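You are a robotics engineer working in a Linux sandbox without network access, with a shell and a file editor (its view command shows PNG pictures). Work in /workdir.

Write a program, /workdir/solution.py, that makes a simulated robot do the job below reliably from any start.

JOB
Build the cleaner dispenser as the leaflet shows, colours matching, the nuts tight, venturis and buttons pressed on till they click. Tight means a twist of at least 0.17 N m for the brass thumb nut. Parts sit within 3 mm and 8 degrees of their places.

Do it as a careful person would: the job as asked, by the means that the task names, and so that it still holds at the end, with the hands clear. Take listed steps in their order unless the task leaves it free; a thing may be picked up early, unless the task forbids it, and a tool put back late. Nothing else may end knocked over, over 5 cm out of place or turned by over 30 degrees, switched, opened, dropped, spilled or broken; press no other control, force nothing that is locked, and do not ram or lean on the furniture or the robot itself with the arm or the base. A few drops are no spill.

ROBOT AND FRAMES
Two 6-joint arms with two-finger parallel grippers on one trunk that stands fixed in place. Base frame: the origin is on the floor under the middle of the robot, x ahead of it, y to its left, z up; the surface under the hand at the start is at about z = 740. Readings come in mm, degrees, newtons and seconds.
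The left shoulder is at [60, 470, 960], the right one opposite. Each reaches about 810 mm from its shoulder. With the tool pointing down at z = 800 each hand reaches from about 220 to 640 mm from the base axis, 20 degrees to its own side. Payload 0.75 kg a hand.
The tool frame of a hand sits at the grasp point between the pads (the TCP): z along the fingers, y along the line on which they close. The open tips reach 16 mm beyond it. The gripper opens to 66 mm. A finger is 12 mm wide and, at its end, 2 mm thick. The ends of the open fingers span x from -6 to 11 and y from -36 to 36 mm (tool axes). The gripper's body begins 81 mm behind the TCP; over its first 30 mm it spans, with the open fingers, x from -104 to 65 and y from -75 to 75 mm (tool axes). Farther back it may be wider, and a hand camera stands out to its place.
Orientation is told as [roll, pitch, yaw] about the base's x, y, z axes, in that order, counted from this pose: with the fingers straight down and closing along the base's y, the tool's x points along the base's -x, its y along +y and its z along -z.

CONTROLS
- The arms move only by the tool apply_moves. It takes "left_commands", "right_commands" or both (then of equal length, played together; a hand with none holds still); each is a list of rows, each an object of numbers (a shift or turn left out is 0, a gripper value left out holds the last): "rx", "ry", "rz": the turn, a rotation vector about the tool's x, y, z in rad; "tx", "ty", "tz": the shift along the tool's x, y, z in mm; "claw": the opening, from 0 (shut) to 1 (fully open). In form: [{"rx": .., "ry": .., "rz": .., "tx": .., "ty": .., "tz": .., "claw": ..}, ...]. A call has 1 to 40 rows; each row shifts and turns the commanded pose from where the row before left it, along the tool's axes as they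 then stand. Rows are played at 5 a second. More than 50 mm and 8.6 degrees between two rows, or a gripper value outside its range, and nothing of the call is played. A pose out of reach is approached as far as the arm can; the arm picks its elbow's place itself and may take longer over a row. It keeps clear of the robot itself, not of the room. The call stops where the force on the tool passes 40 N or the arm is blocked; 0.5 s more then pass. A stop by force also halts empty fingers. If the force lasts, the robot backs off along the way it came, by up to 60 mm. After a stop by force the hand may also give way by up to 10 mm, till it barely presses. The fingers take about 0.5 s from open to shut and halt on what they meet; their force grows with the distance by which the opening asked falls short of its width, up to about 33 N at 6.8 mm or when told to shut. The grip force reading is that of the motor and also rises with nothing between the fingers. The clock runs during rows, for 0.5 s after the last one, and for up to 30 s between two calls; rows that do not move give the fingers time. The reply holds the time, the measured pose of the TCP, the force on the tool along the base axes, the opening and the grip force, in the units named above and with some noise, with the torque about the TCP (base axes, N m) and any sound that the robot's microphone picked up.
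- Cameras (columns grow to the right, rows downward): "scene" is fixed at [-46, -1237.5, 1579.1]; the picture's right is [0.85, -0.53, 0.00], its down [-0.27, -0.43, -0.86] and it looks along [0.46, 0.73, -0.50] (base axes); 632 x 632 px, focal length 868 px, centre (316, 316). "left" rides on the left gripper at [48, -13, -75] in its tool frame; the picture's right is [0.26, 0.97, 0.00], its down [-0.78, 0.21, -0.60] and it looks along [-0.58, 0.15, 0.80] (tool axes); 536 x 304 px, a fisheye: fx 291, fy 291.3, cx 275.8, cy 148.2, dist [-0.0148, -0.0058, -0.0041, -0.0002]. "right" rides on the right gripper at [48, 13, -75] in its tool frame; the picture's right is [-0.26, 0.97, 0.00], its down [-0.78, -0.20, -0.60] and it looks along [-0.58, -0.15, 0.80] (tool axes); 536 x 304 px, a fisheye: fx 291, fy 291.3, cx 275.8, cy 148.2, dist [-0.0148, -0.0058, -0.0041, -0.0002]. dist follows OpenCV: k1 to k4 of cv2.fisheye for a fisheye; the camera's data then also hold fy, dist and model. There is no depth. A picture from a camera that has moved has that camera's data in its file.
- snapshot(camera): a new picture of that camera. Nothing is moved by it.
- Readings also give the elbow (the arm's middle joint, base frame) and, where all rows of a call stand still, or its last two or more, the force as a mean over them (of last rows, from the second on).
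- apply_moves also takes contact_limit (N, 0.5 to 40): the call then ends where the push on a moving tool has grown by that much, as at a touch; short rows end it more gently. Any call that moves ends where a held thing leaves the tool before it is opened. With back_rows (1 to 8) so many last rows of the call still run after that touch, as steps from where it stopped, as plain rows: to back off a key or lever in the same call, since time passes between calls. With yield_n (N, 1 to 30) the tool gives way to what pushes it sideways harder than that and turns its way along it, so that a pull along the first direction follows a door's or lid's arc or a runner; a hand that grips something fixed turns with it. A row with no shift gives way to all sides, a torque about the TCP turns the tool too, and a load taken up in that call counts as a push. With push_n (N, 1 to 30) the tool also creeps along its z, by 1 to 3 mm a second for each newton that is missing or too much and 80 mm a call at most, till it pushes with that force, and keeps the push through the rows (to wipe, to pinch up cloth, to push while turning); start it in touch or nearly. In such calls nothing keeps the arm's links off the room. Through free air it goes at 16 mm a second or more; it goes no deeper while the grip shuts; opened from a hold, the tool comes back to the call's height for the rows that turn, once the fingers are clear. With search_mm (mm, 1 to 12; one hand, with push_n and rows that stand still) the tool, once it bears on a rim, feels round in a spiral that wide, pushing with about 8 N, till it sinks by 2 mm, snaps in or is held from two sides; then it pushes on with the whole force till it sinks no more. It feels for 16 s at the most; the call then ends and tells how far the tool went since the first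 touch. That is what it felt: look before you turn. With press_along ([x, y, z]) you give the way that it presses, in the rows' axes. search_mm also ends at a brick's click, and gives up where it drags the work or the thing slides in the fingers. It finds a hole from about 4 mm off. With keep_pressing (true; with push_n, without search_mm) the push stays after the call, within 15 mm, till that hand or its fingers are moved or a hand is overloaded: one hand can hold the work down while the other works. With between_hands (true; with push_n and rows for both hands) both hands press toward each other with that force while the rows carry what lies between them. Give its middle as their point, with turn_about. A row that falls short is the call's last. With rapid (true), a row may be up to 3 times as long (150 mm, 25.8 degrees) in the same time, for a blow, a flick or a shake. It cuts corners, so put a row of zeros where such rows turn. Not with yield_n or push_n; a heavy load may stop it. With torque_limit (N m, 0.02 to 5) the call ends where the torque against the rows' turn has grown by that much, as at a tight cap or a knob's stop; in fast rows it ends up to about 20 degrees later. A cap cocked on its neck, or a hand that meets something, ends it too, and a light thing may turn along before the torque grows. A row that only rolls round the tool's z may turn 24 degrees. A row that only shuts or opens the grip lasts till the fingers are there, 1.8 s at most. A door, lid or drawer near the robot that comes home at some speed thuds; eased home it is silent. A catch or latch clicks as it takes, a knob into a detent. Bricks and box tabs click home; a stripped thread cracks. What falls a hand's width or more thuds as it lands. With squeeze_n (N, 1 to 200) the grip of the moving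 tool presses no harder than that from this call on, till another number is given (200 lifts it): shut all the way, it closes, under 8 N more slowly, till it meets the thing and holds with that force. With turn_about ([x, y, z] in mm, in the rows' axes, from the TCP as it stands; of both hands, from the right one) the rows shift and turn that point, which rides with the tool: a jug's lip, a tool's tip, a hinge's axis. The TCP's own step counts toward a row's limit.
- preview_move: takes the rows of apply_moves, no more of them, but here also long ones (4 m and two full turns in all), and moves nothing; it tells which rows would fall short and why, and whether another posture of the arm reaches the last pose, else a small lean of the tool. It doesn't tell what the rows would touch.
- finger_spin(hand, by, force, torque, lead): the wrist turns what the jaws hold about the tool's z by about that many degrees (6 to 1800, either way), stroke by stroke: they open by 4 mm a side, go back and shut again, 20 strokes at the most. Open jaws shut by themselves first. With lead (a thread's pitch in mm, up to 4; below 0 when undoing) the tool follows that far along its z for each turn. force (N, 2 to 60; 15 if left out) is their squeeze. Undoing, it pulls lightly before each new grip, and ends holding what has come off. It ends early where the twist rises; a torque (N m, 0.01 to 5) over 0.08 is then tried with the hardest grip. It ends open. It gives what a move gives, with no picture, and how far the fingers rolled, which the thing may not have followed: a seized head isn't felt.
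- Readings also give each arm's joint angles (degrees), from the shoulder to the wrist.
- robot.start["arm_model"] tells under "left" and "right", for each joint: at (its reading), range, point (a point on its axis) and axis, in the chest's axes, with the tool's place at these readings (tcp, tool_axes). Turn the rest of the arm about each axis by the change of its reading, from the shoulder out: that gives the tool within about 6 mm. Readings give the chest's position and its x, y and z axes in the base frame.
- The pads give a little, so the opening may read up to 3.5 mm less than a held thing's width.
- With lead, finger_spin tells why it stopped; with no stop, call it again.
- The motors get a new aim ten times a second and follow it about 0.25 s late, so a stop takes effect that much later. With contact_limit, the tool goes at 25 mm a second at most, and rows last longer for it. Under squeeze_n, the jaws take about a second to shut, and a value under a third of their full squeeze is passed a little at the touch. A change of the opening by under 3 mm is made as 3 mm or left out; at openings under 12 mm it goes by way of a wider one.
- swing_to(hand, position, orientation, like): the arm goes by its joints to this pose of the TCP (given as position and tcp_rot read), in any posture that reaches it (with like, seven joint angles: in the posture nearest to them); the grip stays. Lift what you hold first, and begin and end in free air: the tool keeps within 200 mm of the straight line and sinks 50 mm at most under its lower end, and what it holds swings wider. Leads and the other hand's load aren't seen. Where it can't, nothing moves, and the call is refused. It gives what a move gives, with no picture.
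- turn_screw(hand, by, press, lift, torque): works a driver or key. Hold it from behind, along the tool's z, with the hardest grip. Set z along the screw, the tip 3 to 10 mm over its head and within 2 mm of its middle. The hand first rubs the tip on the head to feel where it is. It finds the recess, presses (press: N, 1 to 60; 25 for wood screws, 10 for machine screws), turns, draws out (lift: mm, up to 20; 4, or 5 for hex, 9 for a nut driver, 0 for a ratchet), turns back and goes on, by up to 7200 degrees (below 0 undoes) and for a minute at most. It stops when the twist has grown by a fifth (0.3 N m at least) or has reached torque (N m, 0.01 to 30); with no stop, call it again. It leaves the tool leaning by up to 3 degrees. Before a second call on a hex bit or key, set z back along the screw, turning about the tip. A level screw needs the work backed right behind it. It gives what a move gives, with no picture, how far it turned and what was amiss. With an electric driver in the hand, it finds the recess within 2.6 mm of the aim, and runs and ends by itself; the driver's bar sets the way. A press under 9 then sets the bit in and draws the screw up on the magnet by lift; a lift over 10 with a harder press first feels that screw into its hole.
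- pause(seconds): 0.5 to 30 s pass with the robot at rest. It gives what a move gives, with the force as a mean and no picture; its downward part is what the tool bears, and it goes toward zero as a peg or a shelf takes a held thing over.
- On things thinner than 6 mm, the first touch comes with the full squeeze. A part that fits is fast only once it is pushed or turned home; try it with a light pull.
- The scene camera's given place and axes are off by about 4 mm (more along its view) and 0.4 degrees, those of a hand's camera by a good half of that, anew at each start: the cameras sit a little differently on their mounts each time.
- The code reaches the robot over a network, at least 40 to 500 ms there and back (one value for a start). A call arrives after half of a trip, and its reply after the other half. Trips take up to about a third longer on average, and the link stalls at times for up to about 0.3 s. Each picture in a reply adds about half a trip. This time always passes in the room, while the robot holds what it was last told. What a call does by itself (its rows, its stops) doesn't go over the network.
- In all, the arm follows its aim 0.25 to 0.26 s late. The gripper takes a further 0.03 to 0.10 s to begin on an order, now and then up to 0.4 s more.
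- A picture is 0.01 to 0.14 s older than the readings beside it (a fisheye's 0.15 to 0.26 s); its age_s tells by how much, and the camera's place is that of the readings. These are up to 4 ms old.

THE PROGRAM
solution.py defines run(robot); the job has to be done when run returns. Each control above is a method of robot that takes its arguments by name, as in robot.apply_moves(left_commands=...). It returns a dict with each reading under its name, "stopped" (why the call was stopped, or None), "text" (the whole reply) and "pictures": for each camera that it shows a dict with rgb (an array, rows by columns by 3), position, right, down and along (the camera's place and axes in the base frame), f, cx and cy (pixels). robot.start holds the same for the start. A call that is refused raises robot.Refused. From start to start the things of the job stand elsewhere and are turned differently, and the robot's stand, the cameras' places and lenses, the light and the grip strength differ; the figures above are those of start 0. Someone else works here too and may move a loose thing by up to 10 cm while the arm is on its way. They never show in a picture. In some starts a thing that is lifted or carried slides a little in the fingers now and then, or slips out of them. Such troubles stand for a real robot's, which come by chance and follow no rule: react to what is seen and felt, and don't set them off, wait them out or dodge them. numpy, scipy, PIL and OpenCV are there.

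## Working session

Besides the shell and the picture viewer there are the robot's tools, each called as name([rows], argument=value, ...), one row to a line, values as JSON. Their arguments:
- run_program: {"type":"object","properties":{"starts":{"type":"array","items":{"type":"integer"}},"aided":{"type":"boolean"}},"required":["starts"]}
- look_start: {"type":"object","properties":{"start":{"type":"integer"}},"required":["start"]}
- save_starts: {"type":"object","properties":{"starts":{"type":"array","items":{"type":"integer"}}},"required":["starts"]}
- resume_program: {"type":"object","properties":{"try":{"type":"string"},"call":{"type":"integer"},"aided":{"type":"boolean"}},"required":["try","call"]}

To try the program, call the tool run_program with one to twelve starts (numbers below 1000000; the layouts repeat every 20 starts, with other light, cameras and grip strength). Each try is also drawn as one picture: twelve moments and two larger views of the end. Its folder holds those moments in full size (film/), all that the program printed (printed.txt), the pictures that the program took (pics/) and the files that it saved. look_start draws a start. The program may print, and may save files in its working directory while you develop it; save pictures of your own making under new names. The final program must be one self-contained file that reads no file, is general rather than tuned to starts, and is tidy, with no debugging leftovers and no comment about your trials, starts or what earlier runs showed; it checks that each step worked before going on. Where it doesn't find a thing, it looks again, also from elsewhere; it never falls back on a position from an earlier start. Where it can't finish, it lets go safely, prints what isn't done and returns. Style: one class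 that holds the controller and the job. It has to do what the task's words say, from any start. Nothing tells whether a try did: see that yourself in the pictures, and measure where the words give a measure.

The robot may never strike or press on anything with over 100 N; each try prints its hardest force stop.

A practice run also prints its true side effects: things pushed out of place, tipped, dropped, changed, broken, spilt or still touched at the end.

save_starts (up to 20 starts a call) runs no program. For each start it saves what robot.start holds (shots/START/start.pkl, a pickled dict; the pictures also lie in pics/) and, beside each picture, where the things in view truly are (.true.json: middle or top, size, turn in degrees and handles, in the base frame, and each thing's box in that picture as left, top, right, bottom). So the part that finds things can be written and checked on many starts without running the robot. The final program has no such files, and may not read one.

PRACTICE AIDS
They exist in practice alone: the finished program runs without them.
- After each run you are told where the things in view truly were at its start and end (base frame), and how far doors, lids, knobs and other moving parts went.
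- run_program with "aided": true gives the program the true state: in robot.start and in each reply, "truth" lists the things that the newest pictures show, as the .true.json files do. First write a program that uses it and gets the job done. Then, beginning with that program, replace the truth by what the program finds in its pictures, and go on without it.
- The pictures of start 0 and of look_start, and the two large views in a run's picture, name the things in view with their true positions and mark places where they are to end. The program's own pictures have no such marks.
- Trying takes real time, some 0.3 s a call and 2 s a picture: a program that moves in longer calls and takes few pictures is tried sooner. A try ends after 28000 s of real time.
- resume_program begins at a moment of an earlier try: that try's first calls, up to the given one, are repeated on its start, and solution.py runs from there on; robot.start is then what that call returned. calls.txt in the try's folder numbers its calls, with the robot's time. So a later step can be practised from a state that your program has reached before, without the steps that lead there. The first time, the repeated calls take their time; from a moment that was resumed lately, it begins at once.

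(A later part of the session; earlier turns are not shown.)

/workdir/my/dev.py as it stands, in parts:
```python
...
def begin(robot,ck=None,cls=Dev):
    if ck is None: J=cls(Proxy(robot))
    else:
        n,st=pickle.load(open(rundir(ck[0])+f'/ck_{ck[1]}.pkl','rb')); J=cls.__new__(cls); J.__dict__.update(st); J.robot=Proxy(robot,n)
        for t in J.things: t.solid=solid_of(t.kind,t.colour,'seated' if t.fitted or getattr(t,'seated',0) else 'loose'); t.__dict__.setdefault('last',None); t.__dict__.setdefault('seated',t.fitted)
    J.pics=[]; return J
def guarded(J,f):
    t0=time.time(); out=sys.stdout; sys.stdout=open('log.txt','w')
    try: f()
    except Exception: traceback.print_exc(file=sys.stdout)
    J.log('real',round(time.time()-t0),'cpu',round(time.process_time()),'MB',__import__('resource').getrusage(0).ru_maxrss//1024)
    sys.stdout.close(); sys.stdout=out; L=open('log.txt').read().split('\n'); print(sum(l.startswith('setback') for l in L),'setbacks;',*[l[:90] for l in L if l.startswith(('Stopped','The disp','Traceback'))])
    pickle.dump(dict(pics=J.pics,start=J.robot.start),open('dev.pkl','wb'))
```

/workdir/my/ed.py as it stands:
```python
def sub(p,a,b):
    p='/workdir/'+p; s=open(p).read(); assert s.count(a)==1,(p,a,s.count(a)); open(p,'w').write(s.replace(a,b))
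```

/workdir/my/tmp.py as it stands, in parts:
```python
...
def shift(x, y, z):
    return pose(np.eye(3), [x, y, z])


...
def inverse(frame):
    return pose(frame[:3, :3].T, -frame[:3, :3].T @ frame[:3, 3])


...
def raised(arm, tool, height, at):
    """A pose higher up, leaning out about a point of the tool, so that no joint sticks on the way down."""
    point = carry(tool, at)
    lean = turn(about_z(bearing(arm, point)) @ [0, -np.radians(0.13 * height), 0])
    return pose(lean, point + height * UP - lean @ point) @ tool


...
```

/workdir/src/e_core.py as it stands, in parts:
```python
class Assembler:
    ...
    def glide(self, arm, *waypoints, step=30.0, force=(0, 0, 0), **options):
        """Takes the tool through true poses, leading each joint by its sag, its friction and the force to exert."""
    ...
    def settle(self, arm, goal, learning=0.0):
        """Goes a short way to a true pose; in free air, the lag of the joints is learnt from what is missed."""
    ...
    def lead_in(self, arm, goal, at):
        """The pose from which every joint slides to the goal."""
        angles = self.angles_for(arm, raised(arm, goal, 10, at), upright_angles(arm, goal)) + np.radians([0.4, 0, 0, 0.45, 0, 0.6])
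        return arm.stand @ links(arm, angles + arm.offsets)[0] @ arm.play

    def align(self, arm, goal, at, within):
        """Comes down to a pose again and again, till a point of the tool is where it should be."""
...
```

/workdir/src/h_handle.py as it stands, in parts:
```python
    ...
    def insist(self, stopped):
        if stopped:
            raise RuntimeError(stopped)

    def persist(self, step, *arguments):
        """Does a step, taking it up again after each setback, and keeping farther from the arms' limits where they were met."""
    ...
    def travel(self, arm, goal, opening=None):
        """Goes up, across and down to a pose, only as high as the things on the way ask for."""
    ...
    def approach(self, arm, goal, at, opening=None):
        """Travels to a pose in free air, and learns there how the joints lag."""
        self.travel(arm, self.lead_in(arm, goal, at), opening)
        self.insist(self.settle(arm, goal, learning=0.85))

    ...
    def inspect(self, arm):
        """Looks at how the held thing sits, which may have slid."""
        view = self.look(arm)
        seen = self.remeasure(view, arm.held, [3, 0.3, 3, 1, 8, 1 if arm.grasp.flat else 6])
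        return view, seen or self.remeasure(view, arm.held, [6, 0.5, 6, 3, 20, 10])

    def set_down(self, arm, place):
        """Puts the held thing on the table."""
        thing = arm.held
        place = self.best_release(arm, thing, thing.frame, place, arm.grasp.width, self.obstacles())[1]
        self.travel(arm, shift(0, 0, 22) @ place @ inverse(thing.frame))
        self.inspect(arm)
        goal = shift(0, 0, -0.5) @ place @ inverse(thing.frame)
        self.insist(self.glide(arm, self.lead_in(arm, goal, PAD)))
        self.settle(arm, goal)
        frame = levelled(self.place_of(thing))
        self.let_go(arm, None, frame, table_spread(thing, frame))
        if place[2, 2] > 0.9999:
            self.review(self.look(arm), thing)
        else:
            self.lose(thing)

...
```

```bash
cd /workdir; for r in 056_start108 056_start109 056_start119 056_start106 056_start100; do echo $r; grep -A3 "set_down" runs/$r/log.txt | grep -v "^--\|see\|lose\|lies" | paste - - | sed 's/\[[0-9]* [0-9]*s\]//g; s/  */ /g' | cut -c1-120; done; cat src/e_core.py
```

```text
056_start108
 set_down [341.8, 195.0, 739.3, -90.0, 0.0]	 settle miss [-1.0, -0.2, 0.7]
 set_down [395.0, -210.0, 740.0, -90.0, 0.0]	 settle miss [-0.5, 0.4, 0.3]
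 set_down [528.5, 329.6, 747.4, 84.8, 89.6]	 settle miss [-1.3, -0.6, 0.3] rel [-345.8, 238.3, -21.9, -109.8, -25.0, 108
 set_down [529.9, 345.2, 740.1, 85.1, 1.9]	 settle miss [9.5, 4.1, 6.4] rel [-367.0, 250.5, -23.0, 0.9, -1.3, 129.7]
 set_down [538.1, 311.0, 740.2, -92.3, 2.4]	 settle miss [4.5, -1.6, 2.9] rel [-326.2, 254.3, -26.5, -0.4, 0.6, -13.1]
 set_down [470.0, 145.9, 752.0, -119.9, 89.7]	 settle miss [-3.2, -1.7, 1.0] rel [-226.8, 128.3, -7.7, -26.7, 93.0, -68.
 set_down [462.5, 134.4, 741.6, -125.7, 10.1]	 settle miss [3.2, -9.7, 8.6] rel [-206.7, 127.6, -10.4, -1.1, 7.7, -91.7]
 set_down [455.0, -345.0, 740.0, -90.0, 0.0]	 settle miss [-1.6, 1.6, 0.3]
 set_down [560.0, -345.0, 740.0, -90.0, 0.0]	 settle miss [-0.7, 1.6, 1.3]
 set_down [545.0, -465.0, 740.0, -90.0, 0.0]	 settle miss [0.2, 2.1, 1.6]
 set_down [444.1, -174.9, 748.5, -68.0, 90.7]	 settle miss [-2.1, 0.2, -0.8]
 set_down [438.9, -167.1, 741.2, 118.0, 8.5]	 settle miss [2.7, 7.6, 6.0]
 set_down [452.5, -179.3, 741.4, 120.6, 9.9]	 settle miss [2.3, 7.6, 6.3]
 set_down [467.1, -191.5, 741.5, 128.1, 10.7]	 settle miss [-0.4, 10.8, 6.4]
 set_down [488.0, -197.0, 741.5, 132.4, 10.5]	 settle miss [1.2, 11.9, 8.4]
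 set_down [476.2, -218.8, 748.4, -57.7, 90.5]	 settle miss [-0.8, 0.3, -0.5]
 set_down [471.1, -211.4, 741.5, 127.5, 10.8]	 settle miss [-0.3, 11.1, 6.8]
 set_down [500.2, -204.9, 741.4, 138.0, 9.8]	 settle miss [-0.8, 10.6, 5.8]
 set_down [514.2, -201.5, 741.5, 140.7, 10.7]	 settle miss [-1.6, 10.9, 5.2]
 set_down [491.8, -143.0, 748.2, -20.9, 89.9]	 settle miss [-0.6, 0.9, 0.3]
 set_down [501.1, -149.4, 741.5, 134.8, 10.3]	 settle miss [-0.7, 11.6, 8.5]
 set_down [513.0, -161.0, 741.4, 118.9, 10.1]	 settle miss [3.8, 5.3, 3.4]
056_start109
 set_down [356.8, 195.0, 739.3, -90.0, 0.0]	 settle miss [-0.6, -1.7, 1.1]
 set_down [401.8, 285.0, 739.3, -90.0, 0.0]	 settle miss [-0.6, -1.0, 0.8]
 set_down [545.0, 210.0, 739.5, -90.0, 0.0]	 settle miss [-0.6, -2.6, 1.5] rel [-295.3, 255.9, -28.4, -0.2, -0.2, 61.5]
 set_down [443.3, 195.1, 747.5, -104.1, 89.8]	 settle miss [2.3, 3.6, 3.8] rel [-283.8, 157.8, -17.7, -14.2, 92.3, -32.1
 set_down [442.9, 184.7, 740.1, -105.3, 1.7]	 settle miss [4.5, -4.7, 4.5] rel [-264.8, 159.7, -24.8, -0.3, -0.2, -41.9]
 set_down [590.0, -270.0, 740.0, -90.0, 0.0]	 settle miss [-0.5, 1.3, 1.3]
 set_down [545.0, -435.0, 739.5, -90.0, 0.0]	 settle miss [0.1, 1.7, 1.0]
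 set_down [545.0, -360.0, 740.0, -90.0, 0.0]	 settle miss [-0.5, 2.5, 1.5]
 set_down [372.5, -247.7, 748.3, -50.1, 90.3]	 settle miss [0.7, 0.4, 0.8] rel [156.7, 28.9, -37.7, -13.6, -100.0, 79.5]
 set_down [370.8, -238.2, 741.5, 131.5, 10.9]	 settle miss [5.2, 5.2, 4.4] rel [142.1, 31.7, -40.7, 0.3, -10.4, 84.4]
 set_down [411.7, -293.4, 755.4, -79.4, 90.3]	 settle miss [-2.3, 1.0, 0.5] rel [202.1, 63.4, -52.5, -39.7, -86.5, 55.1]
 set_down [407.4, -284.1, 742.3, 99.2, 10.9]	 settle miss [3.7, 4.6, 3.9] rel [189.1, 65.1, -62.3, -4.7, -9.0, 67.4]
056_start119
 set_down [365.0, -225.0, 740.0, -90.0, 0.0]	 settle miss [-3.1, 1.1, 0.2]
 set_down [447.3, 196.1, 750.3, -104.7, 90.7]	 settle miss [1.3, -0.5, 1.4]
 set_down [431.8, 179.9, 741.1, 43.6, 10.2]	 settle miss [1.8, -11.0, 8.3]
 set_down [416.4, 155.5, 741.1, 29.3, 10.3]	 settle miss [-0.7, -10.4, 9.2]
 set_down [431.8, 180.0, 739.3, -90.0, 0.0]	 settle miss [-1.3, -2.7, 1.1]
 set_down [498.9, 161.5, 752.1, 62.1, 90.2]	 settle miss [-0.9, -0.9, 0.6] rel [-109.7, 157.1, -7.8, -28.6, 92.7, -66.1]
 set_down [498.4, 151.2, 741.5, -115.7, 9.5]	 settle miss [0.8, -9.6, 6.7] rel [-90.3, 158.6, -12.4, -2.4, 6.6, -81.9]
 set_down [543.8, 266.5, 752.0, -118.4, 89.8]	 settle miss [-0.2, -0.5, -0.0] rel [-284.4, 199.2, -8.6, -15.9, 93.1, -55
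 set_down [539.5, 258.6, 741.5, -118.0, 9.7]	 settle miss [1.5, -10.8, 7.2] rel [-265.7, 197.0, -11.9, -0.4, 7.1, -69.1]
 set_down [530.0, -390.0, 740.0, -90.0, 0.0]	 settle miss [-0.0, 3.8, 1.6]
 set_down [530.0, -165.0, 740.0, -90.0, 0.0]	 settle miss [-1.0, 2.2, 1.1]
 set_down [438.9, -126.5, 755.8, 97.6, 91.7]	 settle miss [-0.3, 0.3, 1.0] rel [172.0, 100.4, -51.6, -94.4, 44.4, -82.8]
 set_down [441.4, -132.0, 742.1, -83.6, 10.0]	 settle miss [9.3, -3.7, 6.4] rel [181.3, 113.1, -60.0, -8.1, 6.2, -110.0]
 set_down [452.3, -143.4, 757.8, -179.5, 99.4]	 settle miss [2.0, 4.2, 2.3] rel [184.6, 116.2, -48.6, -129.6, -15.2, 113
 set_down [459.2, -127.5, 755.4, -60.0, 90.1]	 settle miss [-1.4, 1.2, 1.5] rel [171.5, 119.4, -51.6, -24.2, -95.3, 70.4
 set_down [455.1, -116.2, 742.1, -62.0, 9.8]	 settle miss [10.2, -3.6, 8.5] rel [165.0, 126.9, -58.1, -7.2, 3.4, -88.3]
056_start106
 set_down [356.8, 210.0, 739.3, -90.0, 0.0]	 settle miss [-0.2, -0.5, 1.0]
 set_down [434.6, 150.5, 747.5, 67.8, 89.8]	 settle miss [-3.8, 0.2, -1.2] rel [-233.7, 150.4, -23.3, -107.5, -10.0, 98.
 set_down [436.5, 166.3, 740.1, 70.5, 1.8]	 settle miss [-0.4, -1.8, 0.9] rel [-247.6, 155.2, -28.5, 0.3, -2.2, -48.4]
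 set_down [480.3, 143.0, 754.9, -131.9, 99.6]	 settle miss [1.5, 1.6, 2.7] rel [-228.5, 145.7, -3.2, -102.9, -17.3, 57.8
 set_down [491.6, 144.8, 743.7, 51.4, 20.4]	 settle miss [9.8, 3.9, 6.1] rel [-233.4, 165.5, -10.8, -18.3, -4.0, 80.4]
 set_down [455.0, -330.0, 739.5, -90.0, 0.0]	 settle miss [-1.0, 1.7, 0.4]
 set_down [530.0, -210.0, 739.5, -90.0, 0.0]	 settle miss [0.6, 0.8, 0.7]
 set_down [545.0, -435.0, 740.0, -90.0, 0.0]	 settle miss [0.4, 2.3, 1.3]
 set_down [590.0, -255.0, 740.0, -90.0, 0.0]	 settle miss [-0.7, 2.6, 0.8]
 set_down [399.4, -279.8, 748.4, -67.6, 90.6]	 settle miss [-2.1, -0.2, -0.4]
 set_down [394.0, -272.2, 741.4, 115.7, 10.1]	 settle miss [2.2, 8.5, 4.0]
056_start100
 set_down [341.8, 195.0, 739.3, -90.0, 0.0]	 settle miss [-1.7, -1.0, 1.1]
 set_down [545.0, 180.0, 739.5, -90.0, 0.0]	 settle miss [-0.5, -3.3, 2.3]
 set_down [386.8, 255.0, 739.3, -90.0, 0.0]	 settle miss [0.3, -1.4, 0.9] rel [-267.1, 106.8, -8.2, 0.2, 0.1, 0.6]
 set_down [500.0, 120.0, 739.5, -90.0, 0.0]	 settle miss [-0.9, -1.6, 1.6] rel [-133.2, 220.3, -28.4, 0.0, 0.1, 45.6]
 set_down [524.0, 252.6, 747.5, -130.1, 90.0]	 settle miss [-1.1, 0.7, -1.3] rel [-268.3, 242.5, -23.2, 3.7, 94.4, -50.7
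 set_down [512.4, 237.7, 740.1, -125.0, 1.9]	 settle miss [2.7, -12.1, 8.8] rel [-239.5, 234.9, -20.5, 1.5, -1.4, -62.6]
 set_down [441.0, 169.1, 755.4, -118.5, 100.3]	 settle miss [0.5, 2.5, 0.2] rel [-117.4, 106.2, -5.3, -103.7, -29.2, 65.
 set_down [443.7, 176.9, 743.6, 59.1, 19.8]	 settle miss [9.4, 2.7, 5.4] rel [-125.8, 118.2, -11.7, -18.1, -5.8, 87.4]
 set_down [545.0, -495.0, 740.0, -90.0, 0.0]	 settle miss [-0.1, 2.5, 1.1]
class Assembler:
    """Drives both arms, keeps track of the parts and builds the dispenser."""

    def __init__(self, robot):
        self.robot = robot
        self.arms = [make_arm(robot.start, hand, 24 * k) for k, hand in enumerate(("left", "right"))]
        self.left, self.right = self.arms
        self.things = make_things(2 * len(ARM_DOUBT))
        self.chassis, self.rack, self.cover = self.things[:3]
        self.doubt = np.diag(np.r_[ARM_DOUBT, ARM_DOUBT, np.zeros(6 * len(self.things))] ** 2)
        self.heard = ""
        self.upset = False
        self.take_readings(robot.start)

    # ------------------------------------------------------------ moving

    def call(self, control, **arguments):
        try:
            reply = getattr(self.robot, control)(**arguments)
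        except self.robot.Refused as refusal:
            raise RuntimeError(f"{control} was refused: {refusal}") from refusal
        self.heard += reply["text"]
        self.take_readings(reply)
        return reply

    def take_readings(self, reply):
        for arm in self.arms:
            if arm.hand + "_position" in reply:
                near = np.radians(reply[arm.hand + "_joint angles"])[JOINTS]
                self.note_angles(arm, solve_angles(arm, read_pose(reply, arm.hand), near))
                arm.opening, arm.torque = reply[arm.hand + "_gripper_width"], reply[arm.hand + "_torque"]

    def note_angles(self, arm, angles):
        """What was learnt about the arm's play holds less, the farther the arm has gone since."""
        kept = np.exp(-max(0.0, np.linalg.norm((angles - arm.angles) * [1, 0.6, 0.4, 0.5, 0.5, 0.4]) - 0.002) / 0.5)
        play = np.arange(len(self.doubt))[arm.slot:][PLAY]
        self.doubt[play] *= kept
        self.doubt[:, play] *= kept
        self.doubt[play, play] += (1 - kept ** 2) * ARM_DOUBT[PLAY] ** 2
        arm.play, arm.angles = twist_pose(kept * pose_twist(arm.play)), angles

    def tool(self, arm):
        """Where the tool truly is."""
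        return arm.stand @ links(arm, arm.angles + arm.offsets)[0] @ arm.play

    def angles_for(self, arm, tool, near):
        goal = drawn_in(arm, inverse(arm.stand) @ tool @ inverse(arm.play))
        return solve_angles(arm, goal, near + arm.offsets) - arm.offsets

    def swing(self, arm, aim, wait=True):
        """Gives the joints an aim outright, which is more exact than rows are."""
        frame = links(arm, aim)[0]
        angles = Rotation.from_matrix(frame[:3, :3] @ FINGERS_DOWN).as_euler("xyz", degrees=True)
        try:
            stopped = self.call("swing_to", hand=arm.hand, position=frame[:3, 3].tolist(), orientation=angles.tolist(),
                                like=np.insert(np.degrees(aim), 2, 0).tolist())["stopped"]
        except RuntimeError:
            return self.play_aims(arm, [aim], rest=3)
        if wait:
            self.call("pause", seconds=0.5)
        arm.aim = arm.angles if stopped else aim
        return stopped

    def play_aims(self, arm, aims, rest=1, opening=None, **options):
        """Plays joint aims as rows. Tells why the call stopped, or None."""
        rows = rows_for(arm, aims, rest)
        if opening is not None:
            rows[0]["claw"] = float(np.clip(opening / FULL_OPENING, 0, 1))
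        for first in range(0, len(rows), 40):
            reply = self.call("apply_moves", **{arm.hand + "_commands": rows[first:first + 40]}, **options)
            if reply["stopped"] or "out of reach" in reply["text"]:
                arm.aim = arm.angles
                return reply["stopped"] or "out of reach"
        arm.aim = aims[-1] if aims else arm.aim
        return None

    def play_together(self, parts):
        """Plays joint aims for several arms at once."""
        rows = {arm.hand + "_commands": rows_for(arm, aims, 8) for arm, aims in parts}
        count = min(map(len, rows.values()))
        reply = self.call("apply_moves", **{name: own[:count] for name, own in rows.items()})
        stopped = reply["stopped"] or "out of reach" in reply["text"]
        for arm, aims in parts:
            arm.aim = arm.angles if stopped else aims[-1]
        return stopped

    def glide(self, arm, *waypoints, step=30.0, force=(0, 0, 0), **options):
        """Takes the tool through true poses, leading each joint by its sag, its friction and the force to exert."""
        corners, angles, aims = (self.tool(arm),) + waypoints, arm.angles, []
        paths = [between(start, end, step, 7.0) for start, end in zip(corners, corners[1:])]
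        paths[-1][-1:] = between(([corners[-2]] + paths[-1])[-2], corners[-1], step / 3, 2.5)
        for path in paths:
            steps = [angles]
            for tool in path:
                steps.append(self.angles_for(arm, tool, steps[-1]))
            for k, angles in enumerate(steps):
                sense = sense_of(steps[min(k + 2, len(path))] - steps[max(0, min(k - 1, len(path) - 3))])
                aims.append(aim_for(arm, angles, sense, force) if k else aim_for(arm, angles, 0.7 * sense))
        return self.play_aims(arm, aims, **options)

    def settle(self, arm, goal, learning=0.0):
        """Goes a short way to a true pose; in free air, the lag of the joints is learnt from what is missed."""
        before, angles = arm.angles, self.angles_for(arm, goal, arm.angles)
        stopped = self.swing(arm, aim_for(arm, angles, sense_of(angles - before)))
        if not stopped and np.abs(angles - arm.angles).max() < np.radians(3):
            slid = np.sign(arm.angles - before) * (np.abs(arm.angles - before) > LEAST_STEP)
            lead = arm.aim - aim_for(arm, arm.angles, slid)
            unexplained = learning * (lead - np.clip(lead, -arm.friction, arm.friction) * (slid == 0))
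            arm.lag = arm.lag + 0.9 * unexplained
            arm.friction = np.clip(arm.friction + 0.1 * unexplained * slid, 0.6 * FRICTION, 1.6 * FRICTION)
        return stopped

    def miss(self, arm, goal, at):
        return carry(goal, at) - carry(self.tool(arm), at)

    def lead_in(self, arm, goal, at):
        """The pose from which every joint slides to the goal."""
        angles = self.angles_for(arm, raised(arm, goal, 10, at), upright_angles(arm, goal)) + np.radians([0.4, 0, 0, 0.45, 0, 0.6])
        return arm.stand @ links(arm, angles + arm.offsets)[0] @ arm.play

    def align(self, arm, goal, at, within):
        """Comes down to a pose again and again, till a point of the tool is where it should be."""
        for attempt in range(6):
            start = self.lead_in(arm, goal, at)
            if np.linalg.norm(self.miss(arm, start, at)) > 16:
                self.insist(self.glide(arm, start))
            else:
                angles = self.angles_for(arm, start, arm.angles)
                self.insist(self.swing(arm, aim_for(arm, angles, sense_of(angles - arm.angles)), wait=False))
            self.insist(self.settle(arm, goal, learning=0.5))
            if np.linalg.norm(self.miss(arm, goal, at) * [1, 1, 0.5]) <= within * (1 + 0.15 * attempt):
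                break

    def relax(self, arm):
        """Takes all push off the tool."""
        self.swing(arm, aim_for(arm, arm.angles, 0))

    def set_fingers(self, arm, opening, **options):
        return self.play_aims(arm, [], rest=4, opening=opening, **options)
```

```bash
cd /workdir; for r in 056_start108 056_start119; do echo $r; awk '/ pick /{if(s)print s; s=$0; sub(/.*pick /,"",s); sub(/\[.*\] /,"",s); n=1; next} n&&/settle miss/{t=$0; sub(/.*settle miss /,"",t); sub(/ rel.*/,"",t); s=s" "t} /held/{n=0} END{print s}' runs/$r/log.txt | grep -E "tilt (-|[3-9][0-9])" | cut -c1-170; done
```

```text
056_start108
left tip purple tilt 86 w 15 cost 9.7 [-2.8, 0.3, -1.1] [-0.2, 0.1, -0.5]
left tip purple tilt 50 w 15 cost 28.8 [1.4, -3.7, 2.4] [-0.3, -0.8, 0.6]
left tip purple tilt 54 w 15 cost 25.9 [7.5, 5.0, 6.3] [1.2, 1.3, 0.8] [0.1, 1.0, 0.7]
left piston green tilt 98 w 24 cost 3.5 [-0.1, -1.2, -0.0] [-0.8, 0.0, 0.3]
left piston green tilt 62 w 24 cost 22.8 [2.5, 3.3, 1.1] [0.2, 0.6, 0.6]
right spring wire tilt 95 w 16.4 cost 7.6 [-0.1, 0.8, 2.4] [0.0, -0.1, -0.3]
right spring wire tilt 64 w 16.4 cost 28.1 [1.8, -2.8, -0.4] [0.0, -0.5, 0.8]
right spring wire tilt 66 w 16.4 cost 31.3 [0.9, -0.4, 0.2] [-0.7, 1.0, -0.0]
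right spring wire tilt -51 w 16.4 cost 25.0 [3.5, -1.8, 2.1] [-0.1, 0.3, 0.3]
right spring wire tilt -50 w 16.4 cost 22.8 [0.8, -0.4, 0.2] [-0.5, 0.1, -0.2]
right spring wire tilt 87 w 16.4 cost 10.2 [-2.6, 6.7, -0.0]
right spring wire tilt 87 w 16.4 cost 10.2 [-1.0, 1.2, 0.5] [0.5, -0.1, -0.4]
right spring wire tilt -51 w 16.4 cost 23.4 [4.8, -2.4, 3.5] [1.1, 0.3, 0.5]
right spring wire tilt -38 w 16.4 cost 24.8 [1.7, -0.6, 1.2] [-0.3, 0.2, -0.4]
right spring wire tilt -39 w 16.4 cost 26.9 [1.2, 0.2, 1.0] [0.4, 0.9, 0.0]
right spring wire tilt 90 w 21.5 cost 11.1 [-2.6, 7.1, 0.7] [-1.7, 0.5, -0.2] [0.1, 1.0, -0.2]
right spring wire tilt -50 w 16.4 cost 23.1 [4.7, -2.9, 3.5] [0.5, 0.8, 0.5]
right spring wire tilt 50 w 16.4 cost 23.6 [-0.0, 0.7, 0.2] [0.0, 0.0, 0.8]
056_start119
left venturi white tilt 90 w 31.32000000000001 cost 11.9 [-2.1, -0.1, -1.8] [-0.4, -0.1, -0.3]
left venturi white tilt -58 w 17 cost 27.0 [5.5, 1.8, 3.7] [0.0, 0.0, 0.9]
left venturi white tilt 62 w 17 cost 31.1 [-0.8, -0.9, -1.3] [-0.2, -0.0, 0.6]
left piston red tilt 90 w 24 cost 2.8 [-0.7, -0.5, 0.1] [1.1, 0.5, -0.2]
left piston red tilt 53 w 24 cost 20.9 [3.2, 2.4, 3.7] [0.4, 1.2, 0.1]
left piston blue tilt 90 w 58.8 cost 6.4 [-0.9, 0.5, -0.1] [0.5, -0.4, 0.5]
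left piston blue tilt -50 w 24 cost 21.3 [4.9, 4.2, 4.1] [1.2, 0.9, 0.6] [0.1, -0.1, -0.2]
right button red tilt 90 w 16.12 cost 7.2 [-0.1, -0.8, 0.8] [-0.2, -0.0, 0.3]
right button red tilt -42 w 30.7 cost 18.2 [1.9, 3.9, 4.0] [-0.4, 0.8, 0.8]
right button red tilt -94 w 30.7 cost 5.1 [-0.6, 0.6, -1.2] [-0.5, 0.7, 0.3]
right button red tilt 50 w 30.7 cost 31.3 [0.1, 4.4, 3.3] [-0.3, 1.0, 0.1]
```

```bash
cd /workdir; cat my/ed.py; cat my/v.py; python3 - <<'E'
import sys; sys.path.insert(0,'my')
from ed import sub
sub('src/h_handle.py','''        self.travel(arm, shift(0, 0, 22) @ place @ inverse(thing.frame))
        self.inspect(arm)
        goal = shift(0, 0, -0.5) @ place @ inverse(thing.frame)
        self.insist(self.glide(arm, self.lead_in(arm, goal, PAD)))
        self.settle(arm, goal)
''','''        self.approach(arm, shift(0, 0, 22) @ place @ inverse(thing.frame), PAD)
        self.inspect(arm)
        goal = place @ inverse(thing.frame)
        self.align(arm, raised(arm, goal, 4, PAD), PAD, 2.0)
        self.settle(arm, shift(0, 0, -0.5) @ goal)
''')
sub('src/e_core.py','np.abs(angles - arm.angles).max() < np.radians(3)','np.abs(angles - arm.angles).max() < np.radians(4.5)')
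E
cat > solution.py <<'E'
import sys; sys.path.insert(0,'/workdir/my')
from drops import *
def run(robot):
    J=begin(robot,('56.108','install_spring_wire_0.0'),cls=Clumsy); J.verbose=3; J.chance=0
    guarded(J,lambda:J.persist(J.install,'spring','wire',68.0))
E
head -3 runs/056_start108/calls.txt; grep -n "^ *1081\|^ *1082" runs/056_start108/calls.txt | cut -c1-150
```

```text
def sub(p,a,b):
    p='/workdir/'+p; s=open(p).read(); assert s.count(a)==1,(p,a,s.count(a)); open(p,'w').write(s.replace(a,b))
import os; os.environ['OMP_NUM_THREADS']='1'; os.environ['OPENBLAS_NUM_THREADS']='1'
import glob,pickle,sys,time,json
for _f in sorted(glob.glob('/workdir/src/[a-d]_*.py')): exec(compile(open(_f).read(),_f,'exec'))
_cls=''.join(open(_f).read() for _f in sorted(glob.glob('/workdir/src/[e-y]_*.py')))
open('/workdir/my/_cls.py','w').write(_cls) if not os.path.exists('/workdir/my/_cls.py') or open('/workdir/my/_cls.py').read()!=_cls else None
exec(compile(_cls,'/workdir/my/_cls.py','exec'))
from view import sheet
np.set_printoptions(precision=2,suppress=True,linewidth=200)
from view import rundir,load
def draw(p,view,r,s=2,crop=None):
    im=cv2.resize(np.ascontiguousarray(p['rgb']),None,fx=s,fy=s,interpolation=cv2.INTER_CUBIC)
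    for rr in (r if isinstance(r,list) else [r]):
        if rr is None: continue
        for u,t in zip(rr.edges.pixel,rr.trust):
            c=np.round((u+.5)*s-.5).astype(int); cv2.circle(im,tuple(map(int,c)),1,(0,255,0) if t>.5 else (255,0,255),-1)
    return im
1 0.8 s swing_to
2 1.9 s pause
3 5.8 s apply_moves
1081:1081 1730.7 s snapshot
1082:1082 1744.1 s apply_moves
```

resume_program(try="56.108", call=1081, aided=true)

```text
refused: try: one of 055_start106, 055_start100, 055_start110, 055_start113, 055_start101, 055_start109, 056_start101, 056_start106, 056_start100, 056_start109, 056_start108, 056_start119
```

resume_program(try="056_start108", call=1081, aided=true)

```text
start 108: the program ran to its end; ended at 1850 s after 79 calls; force stops 0; side effects: none; picture: runs/057_start108/film.png
truly, at the start (base frame, mm): dispenser chassis middle [563.0, -21.0, 771.0], turned -105.0 degrees; red piston middle [495.0, 185.0, 770.0], turned 128.0 degrees; yellow metering tip middle [682.0, 243.0, 758.0], turned 55.0 degrees; return spring middle [403.0, -150.0, 751.0], turned 104.0 degrees; blue piston middle [456.0, 311.0, 770.0], turned 75.0 degrees; purple metering tip middle [728.0, 308.0, 758.0], turned 55.0 degrees; return spring middle [472.0, -247.0, 751.0], turned 65.0 degrees; green piston middle [592.0, 191.0, 770.0], turned 125.0 degrees; orange metering tip middle [705.0, 275.0, 758.0], turned 55.0 degrees; return spring middle [386.0, -346.0, 751.0], turned 121.0 degrees; valve cover middle [659.0, -361.0, 747.0], turned -92.0 degrees; venturi middle [378.0, 159.0, 756.0], turned -92.0 degrees; red push button middle [513.0, -401.0, 749.0], turned 115.0 degrees; venturi middle [500.0, 233.0, 756.0], turned -90.0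 degrees; blue push button middle [537.0, -219.0, 749.0], turned 61.0 degrees; venturi middle [554.0, 369.0, 756.0], turned -76.0 degrees
truly, at the end (base frame, mm): dispenser chassis middle [296.0, -6.0, 771.0], turned -92.0 degrees; red piston middle [343.0, 52.0, 790.0], turned 97.0 degrees; yellow metering tip middle [287.0, 54.0, 785.0], turned 23.0 degrees; return spring middle [341.0, -16.0, 797.0], turned 118.0 degrees; blue piston middle [341.0, -16.0, 790.0], turned 29.0 degrees; purple metering tip middle [285.0, -14.0, 785.0], turned 141.0 degrees; return spring middle [338.0, -83.0, 797.0], turned -139.0 degrees; green piston middle [339.0, -84.0, 790.0], turned 9.0 degrees; orange metering tip middle [283.0, -82.0, 785.0], turned -5.0 degrees; return spring middle [343.0, 52.0, 797.0], turned 164.0 degrees; valve cover middle [342.0, -16.0, 778.0], turned -92.0 degrees; venturi middle [278.0, -14.0, 764.0], turned -92.0 degrees; red push button middle [513.0, -401.0, 749.0], turned 115.0 degrees; venturi middle [276.0, -81.0, 764.0], turned -92.0 degrees; blue push button middle [537.0, -219.0, 749.0], turned 61.0 degrees; venturi middle [281.0, 54.0, 764.0], turned -92.0 degrees
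0 setbacks;
```

```bash
cd /workdir; cut -c1-170 runs/057_start108/log.txt | grep -v "  see" | head -60
```

```text
[1081 0s] STEP install_spring_wire_68.0
[1081 0s] make_handy spring [474.7, -75.3, 747.6, -128.0, 90.7]
[1081 0s] pick right spring wire [474.7, -75.3, 747.6, -128.0, 90.7] tilt 95 w 16.4 cost 7.6
      trav [-0.22  2.19 -1.94 -0.71  1.32 -0.84] miss [ 0.03 -0.16 -0.06  0.37  0.17 -0.37] lag [-0.04  0.65  0.54 -0.31 -0.05  0.36]
[1084 1746s]     settle miss [-0.9, 1.2, 2.0]
      trav [-0.23  2.27 -2.45 -0.73  1.65 -0.62] miss [ 0.07 -0.06  0.1  -0.26 -0.18  0.25] lag [-0.07  0.68  0.5  -0.19  0.03  0.25]
[1088 1750s]     settle miss [0.4, 0.1, 0.2]
[1089 1752s]   held 15.8 pt [4.0, 0.0, 12.6]
[1089 1752s] set_down [444.1, -174.9, 748.5, -68.0, 90.7]
      trav [-0.47  1.64 -1.26 -0.77  0.64 -0.83] miss [-0.02  0.22  0.04  0.27  0.1  -0.03] lag [-0.05  0.51  0.46 -0.41 -0.05  0.27]
[1092 1757s]     settle miss [-1.4, -0.3, -2.0]
      trav [-0.37  1.82 -1.34 -0.95  0.76 -0.4 ] miss [-0.05  0.01  0.1   0.05 -0.23 -0.  ] lag [-0.03  0.51  0.42 -0.43  0.05  0.27]
[1096 1760s]     settle miss [0.3, -0.2, -0.5]
      trav [ 0.06  0.81 -0.69 -0.09  0.51  0.06] miss [-0.07  0.04 -0.1   0.13  0.35 -0.11] lag [-0.03  0.51  0.42 -0.43  0.05  0.27]
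[1098 1762s]     settle miss [-0.4, -0.5, 0.1]
[1099 1764s]     lift from [439.4, -166.0, 743.8] [-6.4, -4.6, 1.6]
[1100 1766s]   lose spring wire [443.7, -175.5, 740.0, -92.2, 0.0] pic 1
[1100 1766s]   lies False
[1100 1766s] seek spring wire [443.7, -175.5, 740.0]
[1102 1771s] FOUND spring wire [444.9, -176.2, 748.1, 115.7, 89.7] pic 2 truth ('return spring', [439.0, -170.0, 748.0], 90)
[1102 1771s]   lose spring wire [444.9, -176.2, 748.1, 115.7, 89.7] pic 2
[1104 1774s] FOUND spring wire [443.3, -177.5, 748.1, 118.1, 88.7] pic 3 truth ('return spring', [439.0, -170.0, 748.0], 90)
[1104 1774s] make_handy spring [443.3, -177.5, 748.1, 118.1, 88.7]
[1104 1774s] pick right spring wire [443.3, -177.5, 748.1, 118.1, 88.7] tilt 65 w 16.4 cost 27.7
      trav [-0.32  1.84 -1.57  1.54  0.58 -1.79] miss [-0.08 -0.14  0.07 -1.04  0.12  0.02] lag [ 0.03  0.62  0.37  0.41 -0.04  0.25]
[1107 1782s]     settle miss [3.2, -2.4, 2.4]
      trav [-0.64  1.83 -1.75  0.38  0.89 -1.87] miss [ 0.1   0.1  -0.09 -0.28  0.33  0.32] lag [-0.01  0.58  0.41  0.55 -0.19  0.11]
[1111 1786s]     settle miss [-0.2, -0.6, 0.1]
[1112 1788s]   held 15.8 pt [3.2, 0.0, 11.9]
[1112 1788s] set_down [439.0, -169.2, 741.2, 117.6, 8.7]
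      trav [-0.38  1.62 -1.43 -4.21 -0.3   0.62] miss [ 0.02  0.26 -0.28  2.72  0.43  0.29] lag [-0.03  0.38  0.62 -1.58 -0.67 -0.11]
[1115 1795s]     settle miss [3.4, 6.8, 5.5]
      trav [-0.27  1.87 -1.65 -1.5   0.24  0.45] miss [ 0.04 -0.21  0.29  0.54 -0.19 -0.05] lag [-0.04  0.48  0.49 -1.82 -0.59 -0.09]
[1119 1798s]     settle miss [0.3, 1.2, 1.4]
      trav [ 0.01  0.95 -0.85 -0.75  0.2   0.41] miss [-0.03 -0.12  0.32  0.53 -0.01 -0.17] lag [-0.04  0.48  0.49 -1.82 -0.59 -0.09]
[1121 1799s]     settle miss [-0.4, 0.6, 1.0]
[1122 1801s]     lift from [436.7, -165.0, 747.7] [-6.7, -1.7, 3.1]
[1123 1803s]   lose spring wire [438.5, -168.5, 740.0, 117.3, 0.0] pic 5
[1123 1803s]   lies False
[1123 1803s] seek spring wire [438.5, -168.5, 740.0]
[1125 1809s] FOUND spring wire [441.0, -169.9, 740.0, 0.0, 0.0] pic 6 truth ('return spring', [441.0, -174.0, 751.0], 180)
[1125 1809s]   lose spring wire [441.0, -169.9, 740.0, 0.0, 0.0] pic 6
[1127 1813s] FOUND spring wire [441.6, -170.1, 740.0, 0.0, 0.0] pic 7 truth ('return spring', [441.0, -174.0, 751.0], 180)
[1127 1813s] pick right spring wire [441.6, -170.1, 740.0, 0.0, 0.0] tilt 0 w 16.4 cost 0.0
      trav [-0.39  2.04 -1.6   1.24  1.8  -0.71] miss [-0.04 -0.03  0.04 -1.45 -0.47 -0.2 ] lag [-0.01  0.5   0.47 -0.36 -0.22  0.06]
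[1130 1818s]     settle miss [4.3, -2.9, 0.1]
      trav [-0.42  2.01 -1.48  0.02  1.06 -0.89] miss [ 0.02 -0.16  0.21 -0.19 -0.42  0.1 ] lag [-0.02  0.57  0.37 -0.24 -0.03  0.02]
[1134 1822s]     settle miss [0.8, 0.1, 0.4]
[1135 1823s]   held 15.8 pt [4.2, 0.0, 12.4]
      trav [-0.37  1.86 -1.11 -0.47  1.08 -0.75] miss [-0.02  0.04  0.16 -0.18 -0.2  -0.22] lag [-0.01  0.54  0.24 -0.09  0.13  0.19]
[1138 1829s]     settle miss [0.4, -0.7, -1.1] rel [0.7, 0.4, 41.1, 3.2, 4.5, 0.3]
      trav [-0.38  1.6  -0.81 -0.17  0.62 -1.09] miss [ 0.18  0.11 -0.19 -0.3   0.09  0.18] lag [-0.09  0.49  0.33  0.06  0.09  0.11]
[1142 1832s]     settle miss [-0.1, 0.8, -0.0] rel [-0.8, -0.1, 36.2, 2.8, 3.8, 0.2]
      trav [-0.17  1.67 -0.48 -0.66  0.22 -0.73] miss [-0.03  0.05 -0.04  0.06  0.   -0.04] lag [-0.07  0.47  0.34  0.03  0.09  0.12]
[1145 1835s]     settle miss [0.1, 0.1, -0.2] rel [-0.1, 0.1, 36.0, 2.6, 3.9, -0.0]
      trav [ 0.03  1.55 -0.87 -0.06  0.48  0.04] miss [-0.03 -0.15  0.16  0.05 -0.15 -0.13] lag [-0.07  0.47  0.34  0.03  0.09  0.12]
[1147 1837s]     settle miss [0.1, -0.1, 0.6] rel [0.0, 0.1, 27.8, 2.0, 3.1, 0.1]
      trav [ 0.03  1.68 -1.07 -0.05  0.64  0.13] miss [-0.05 -0.17  0.21  0.14 -0.28  0.02] lag [-0.07  0.47  0.34  0.03  0.09  0.12]
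[1149 1839s]     settle miss [0.1, 0.2, 0.5] rel [-0.3, 0.1, 19.3, 1.4, 2.3, -0.1]
      trav [ 0.05  1.73 -1.18 -0.14  0.8  -0.02] miss [-0.03 -0.03 -0.07  0.12  0.14 -0.03] lag [-0.07  0.47  0.34  0.03  0.09  0.12]
```

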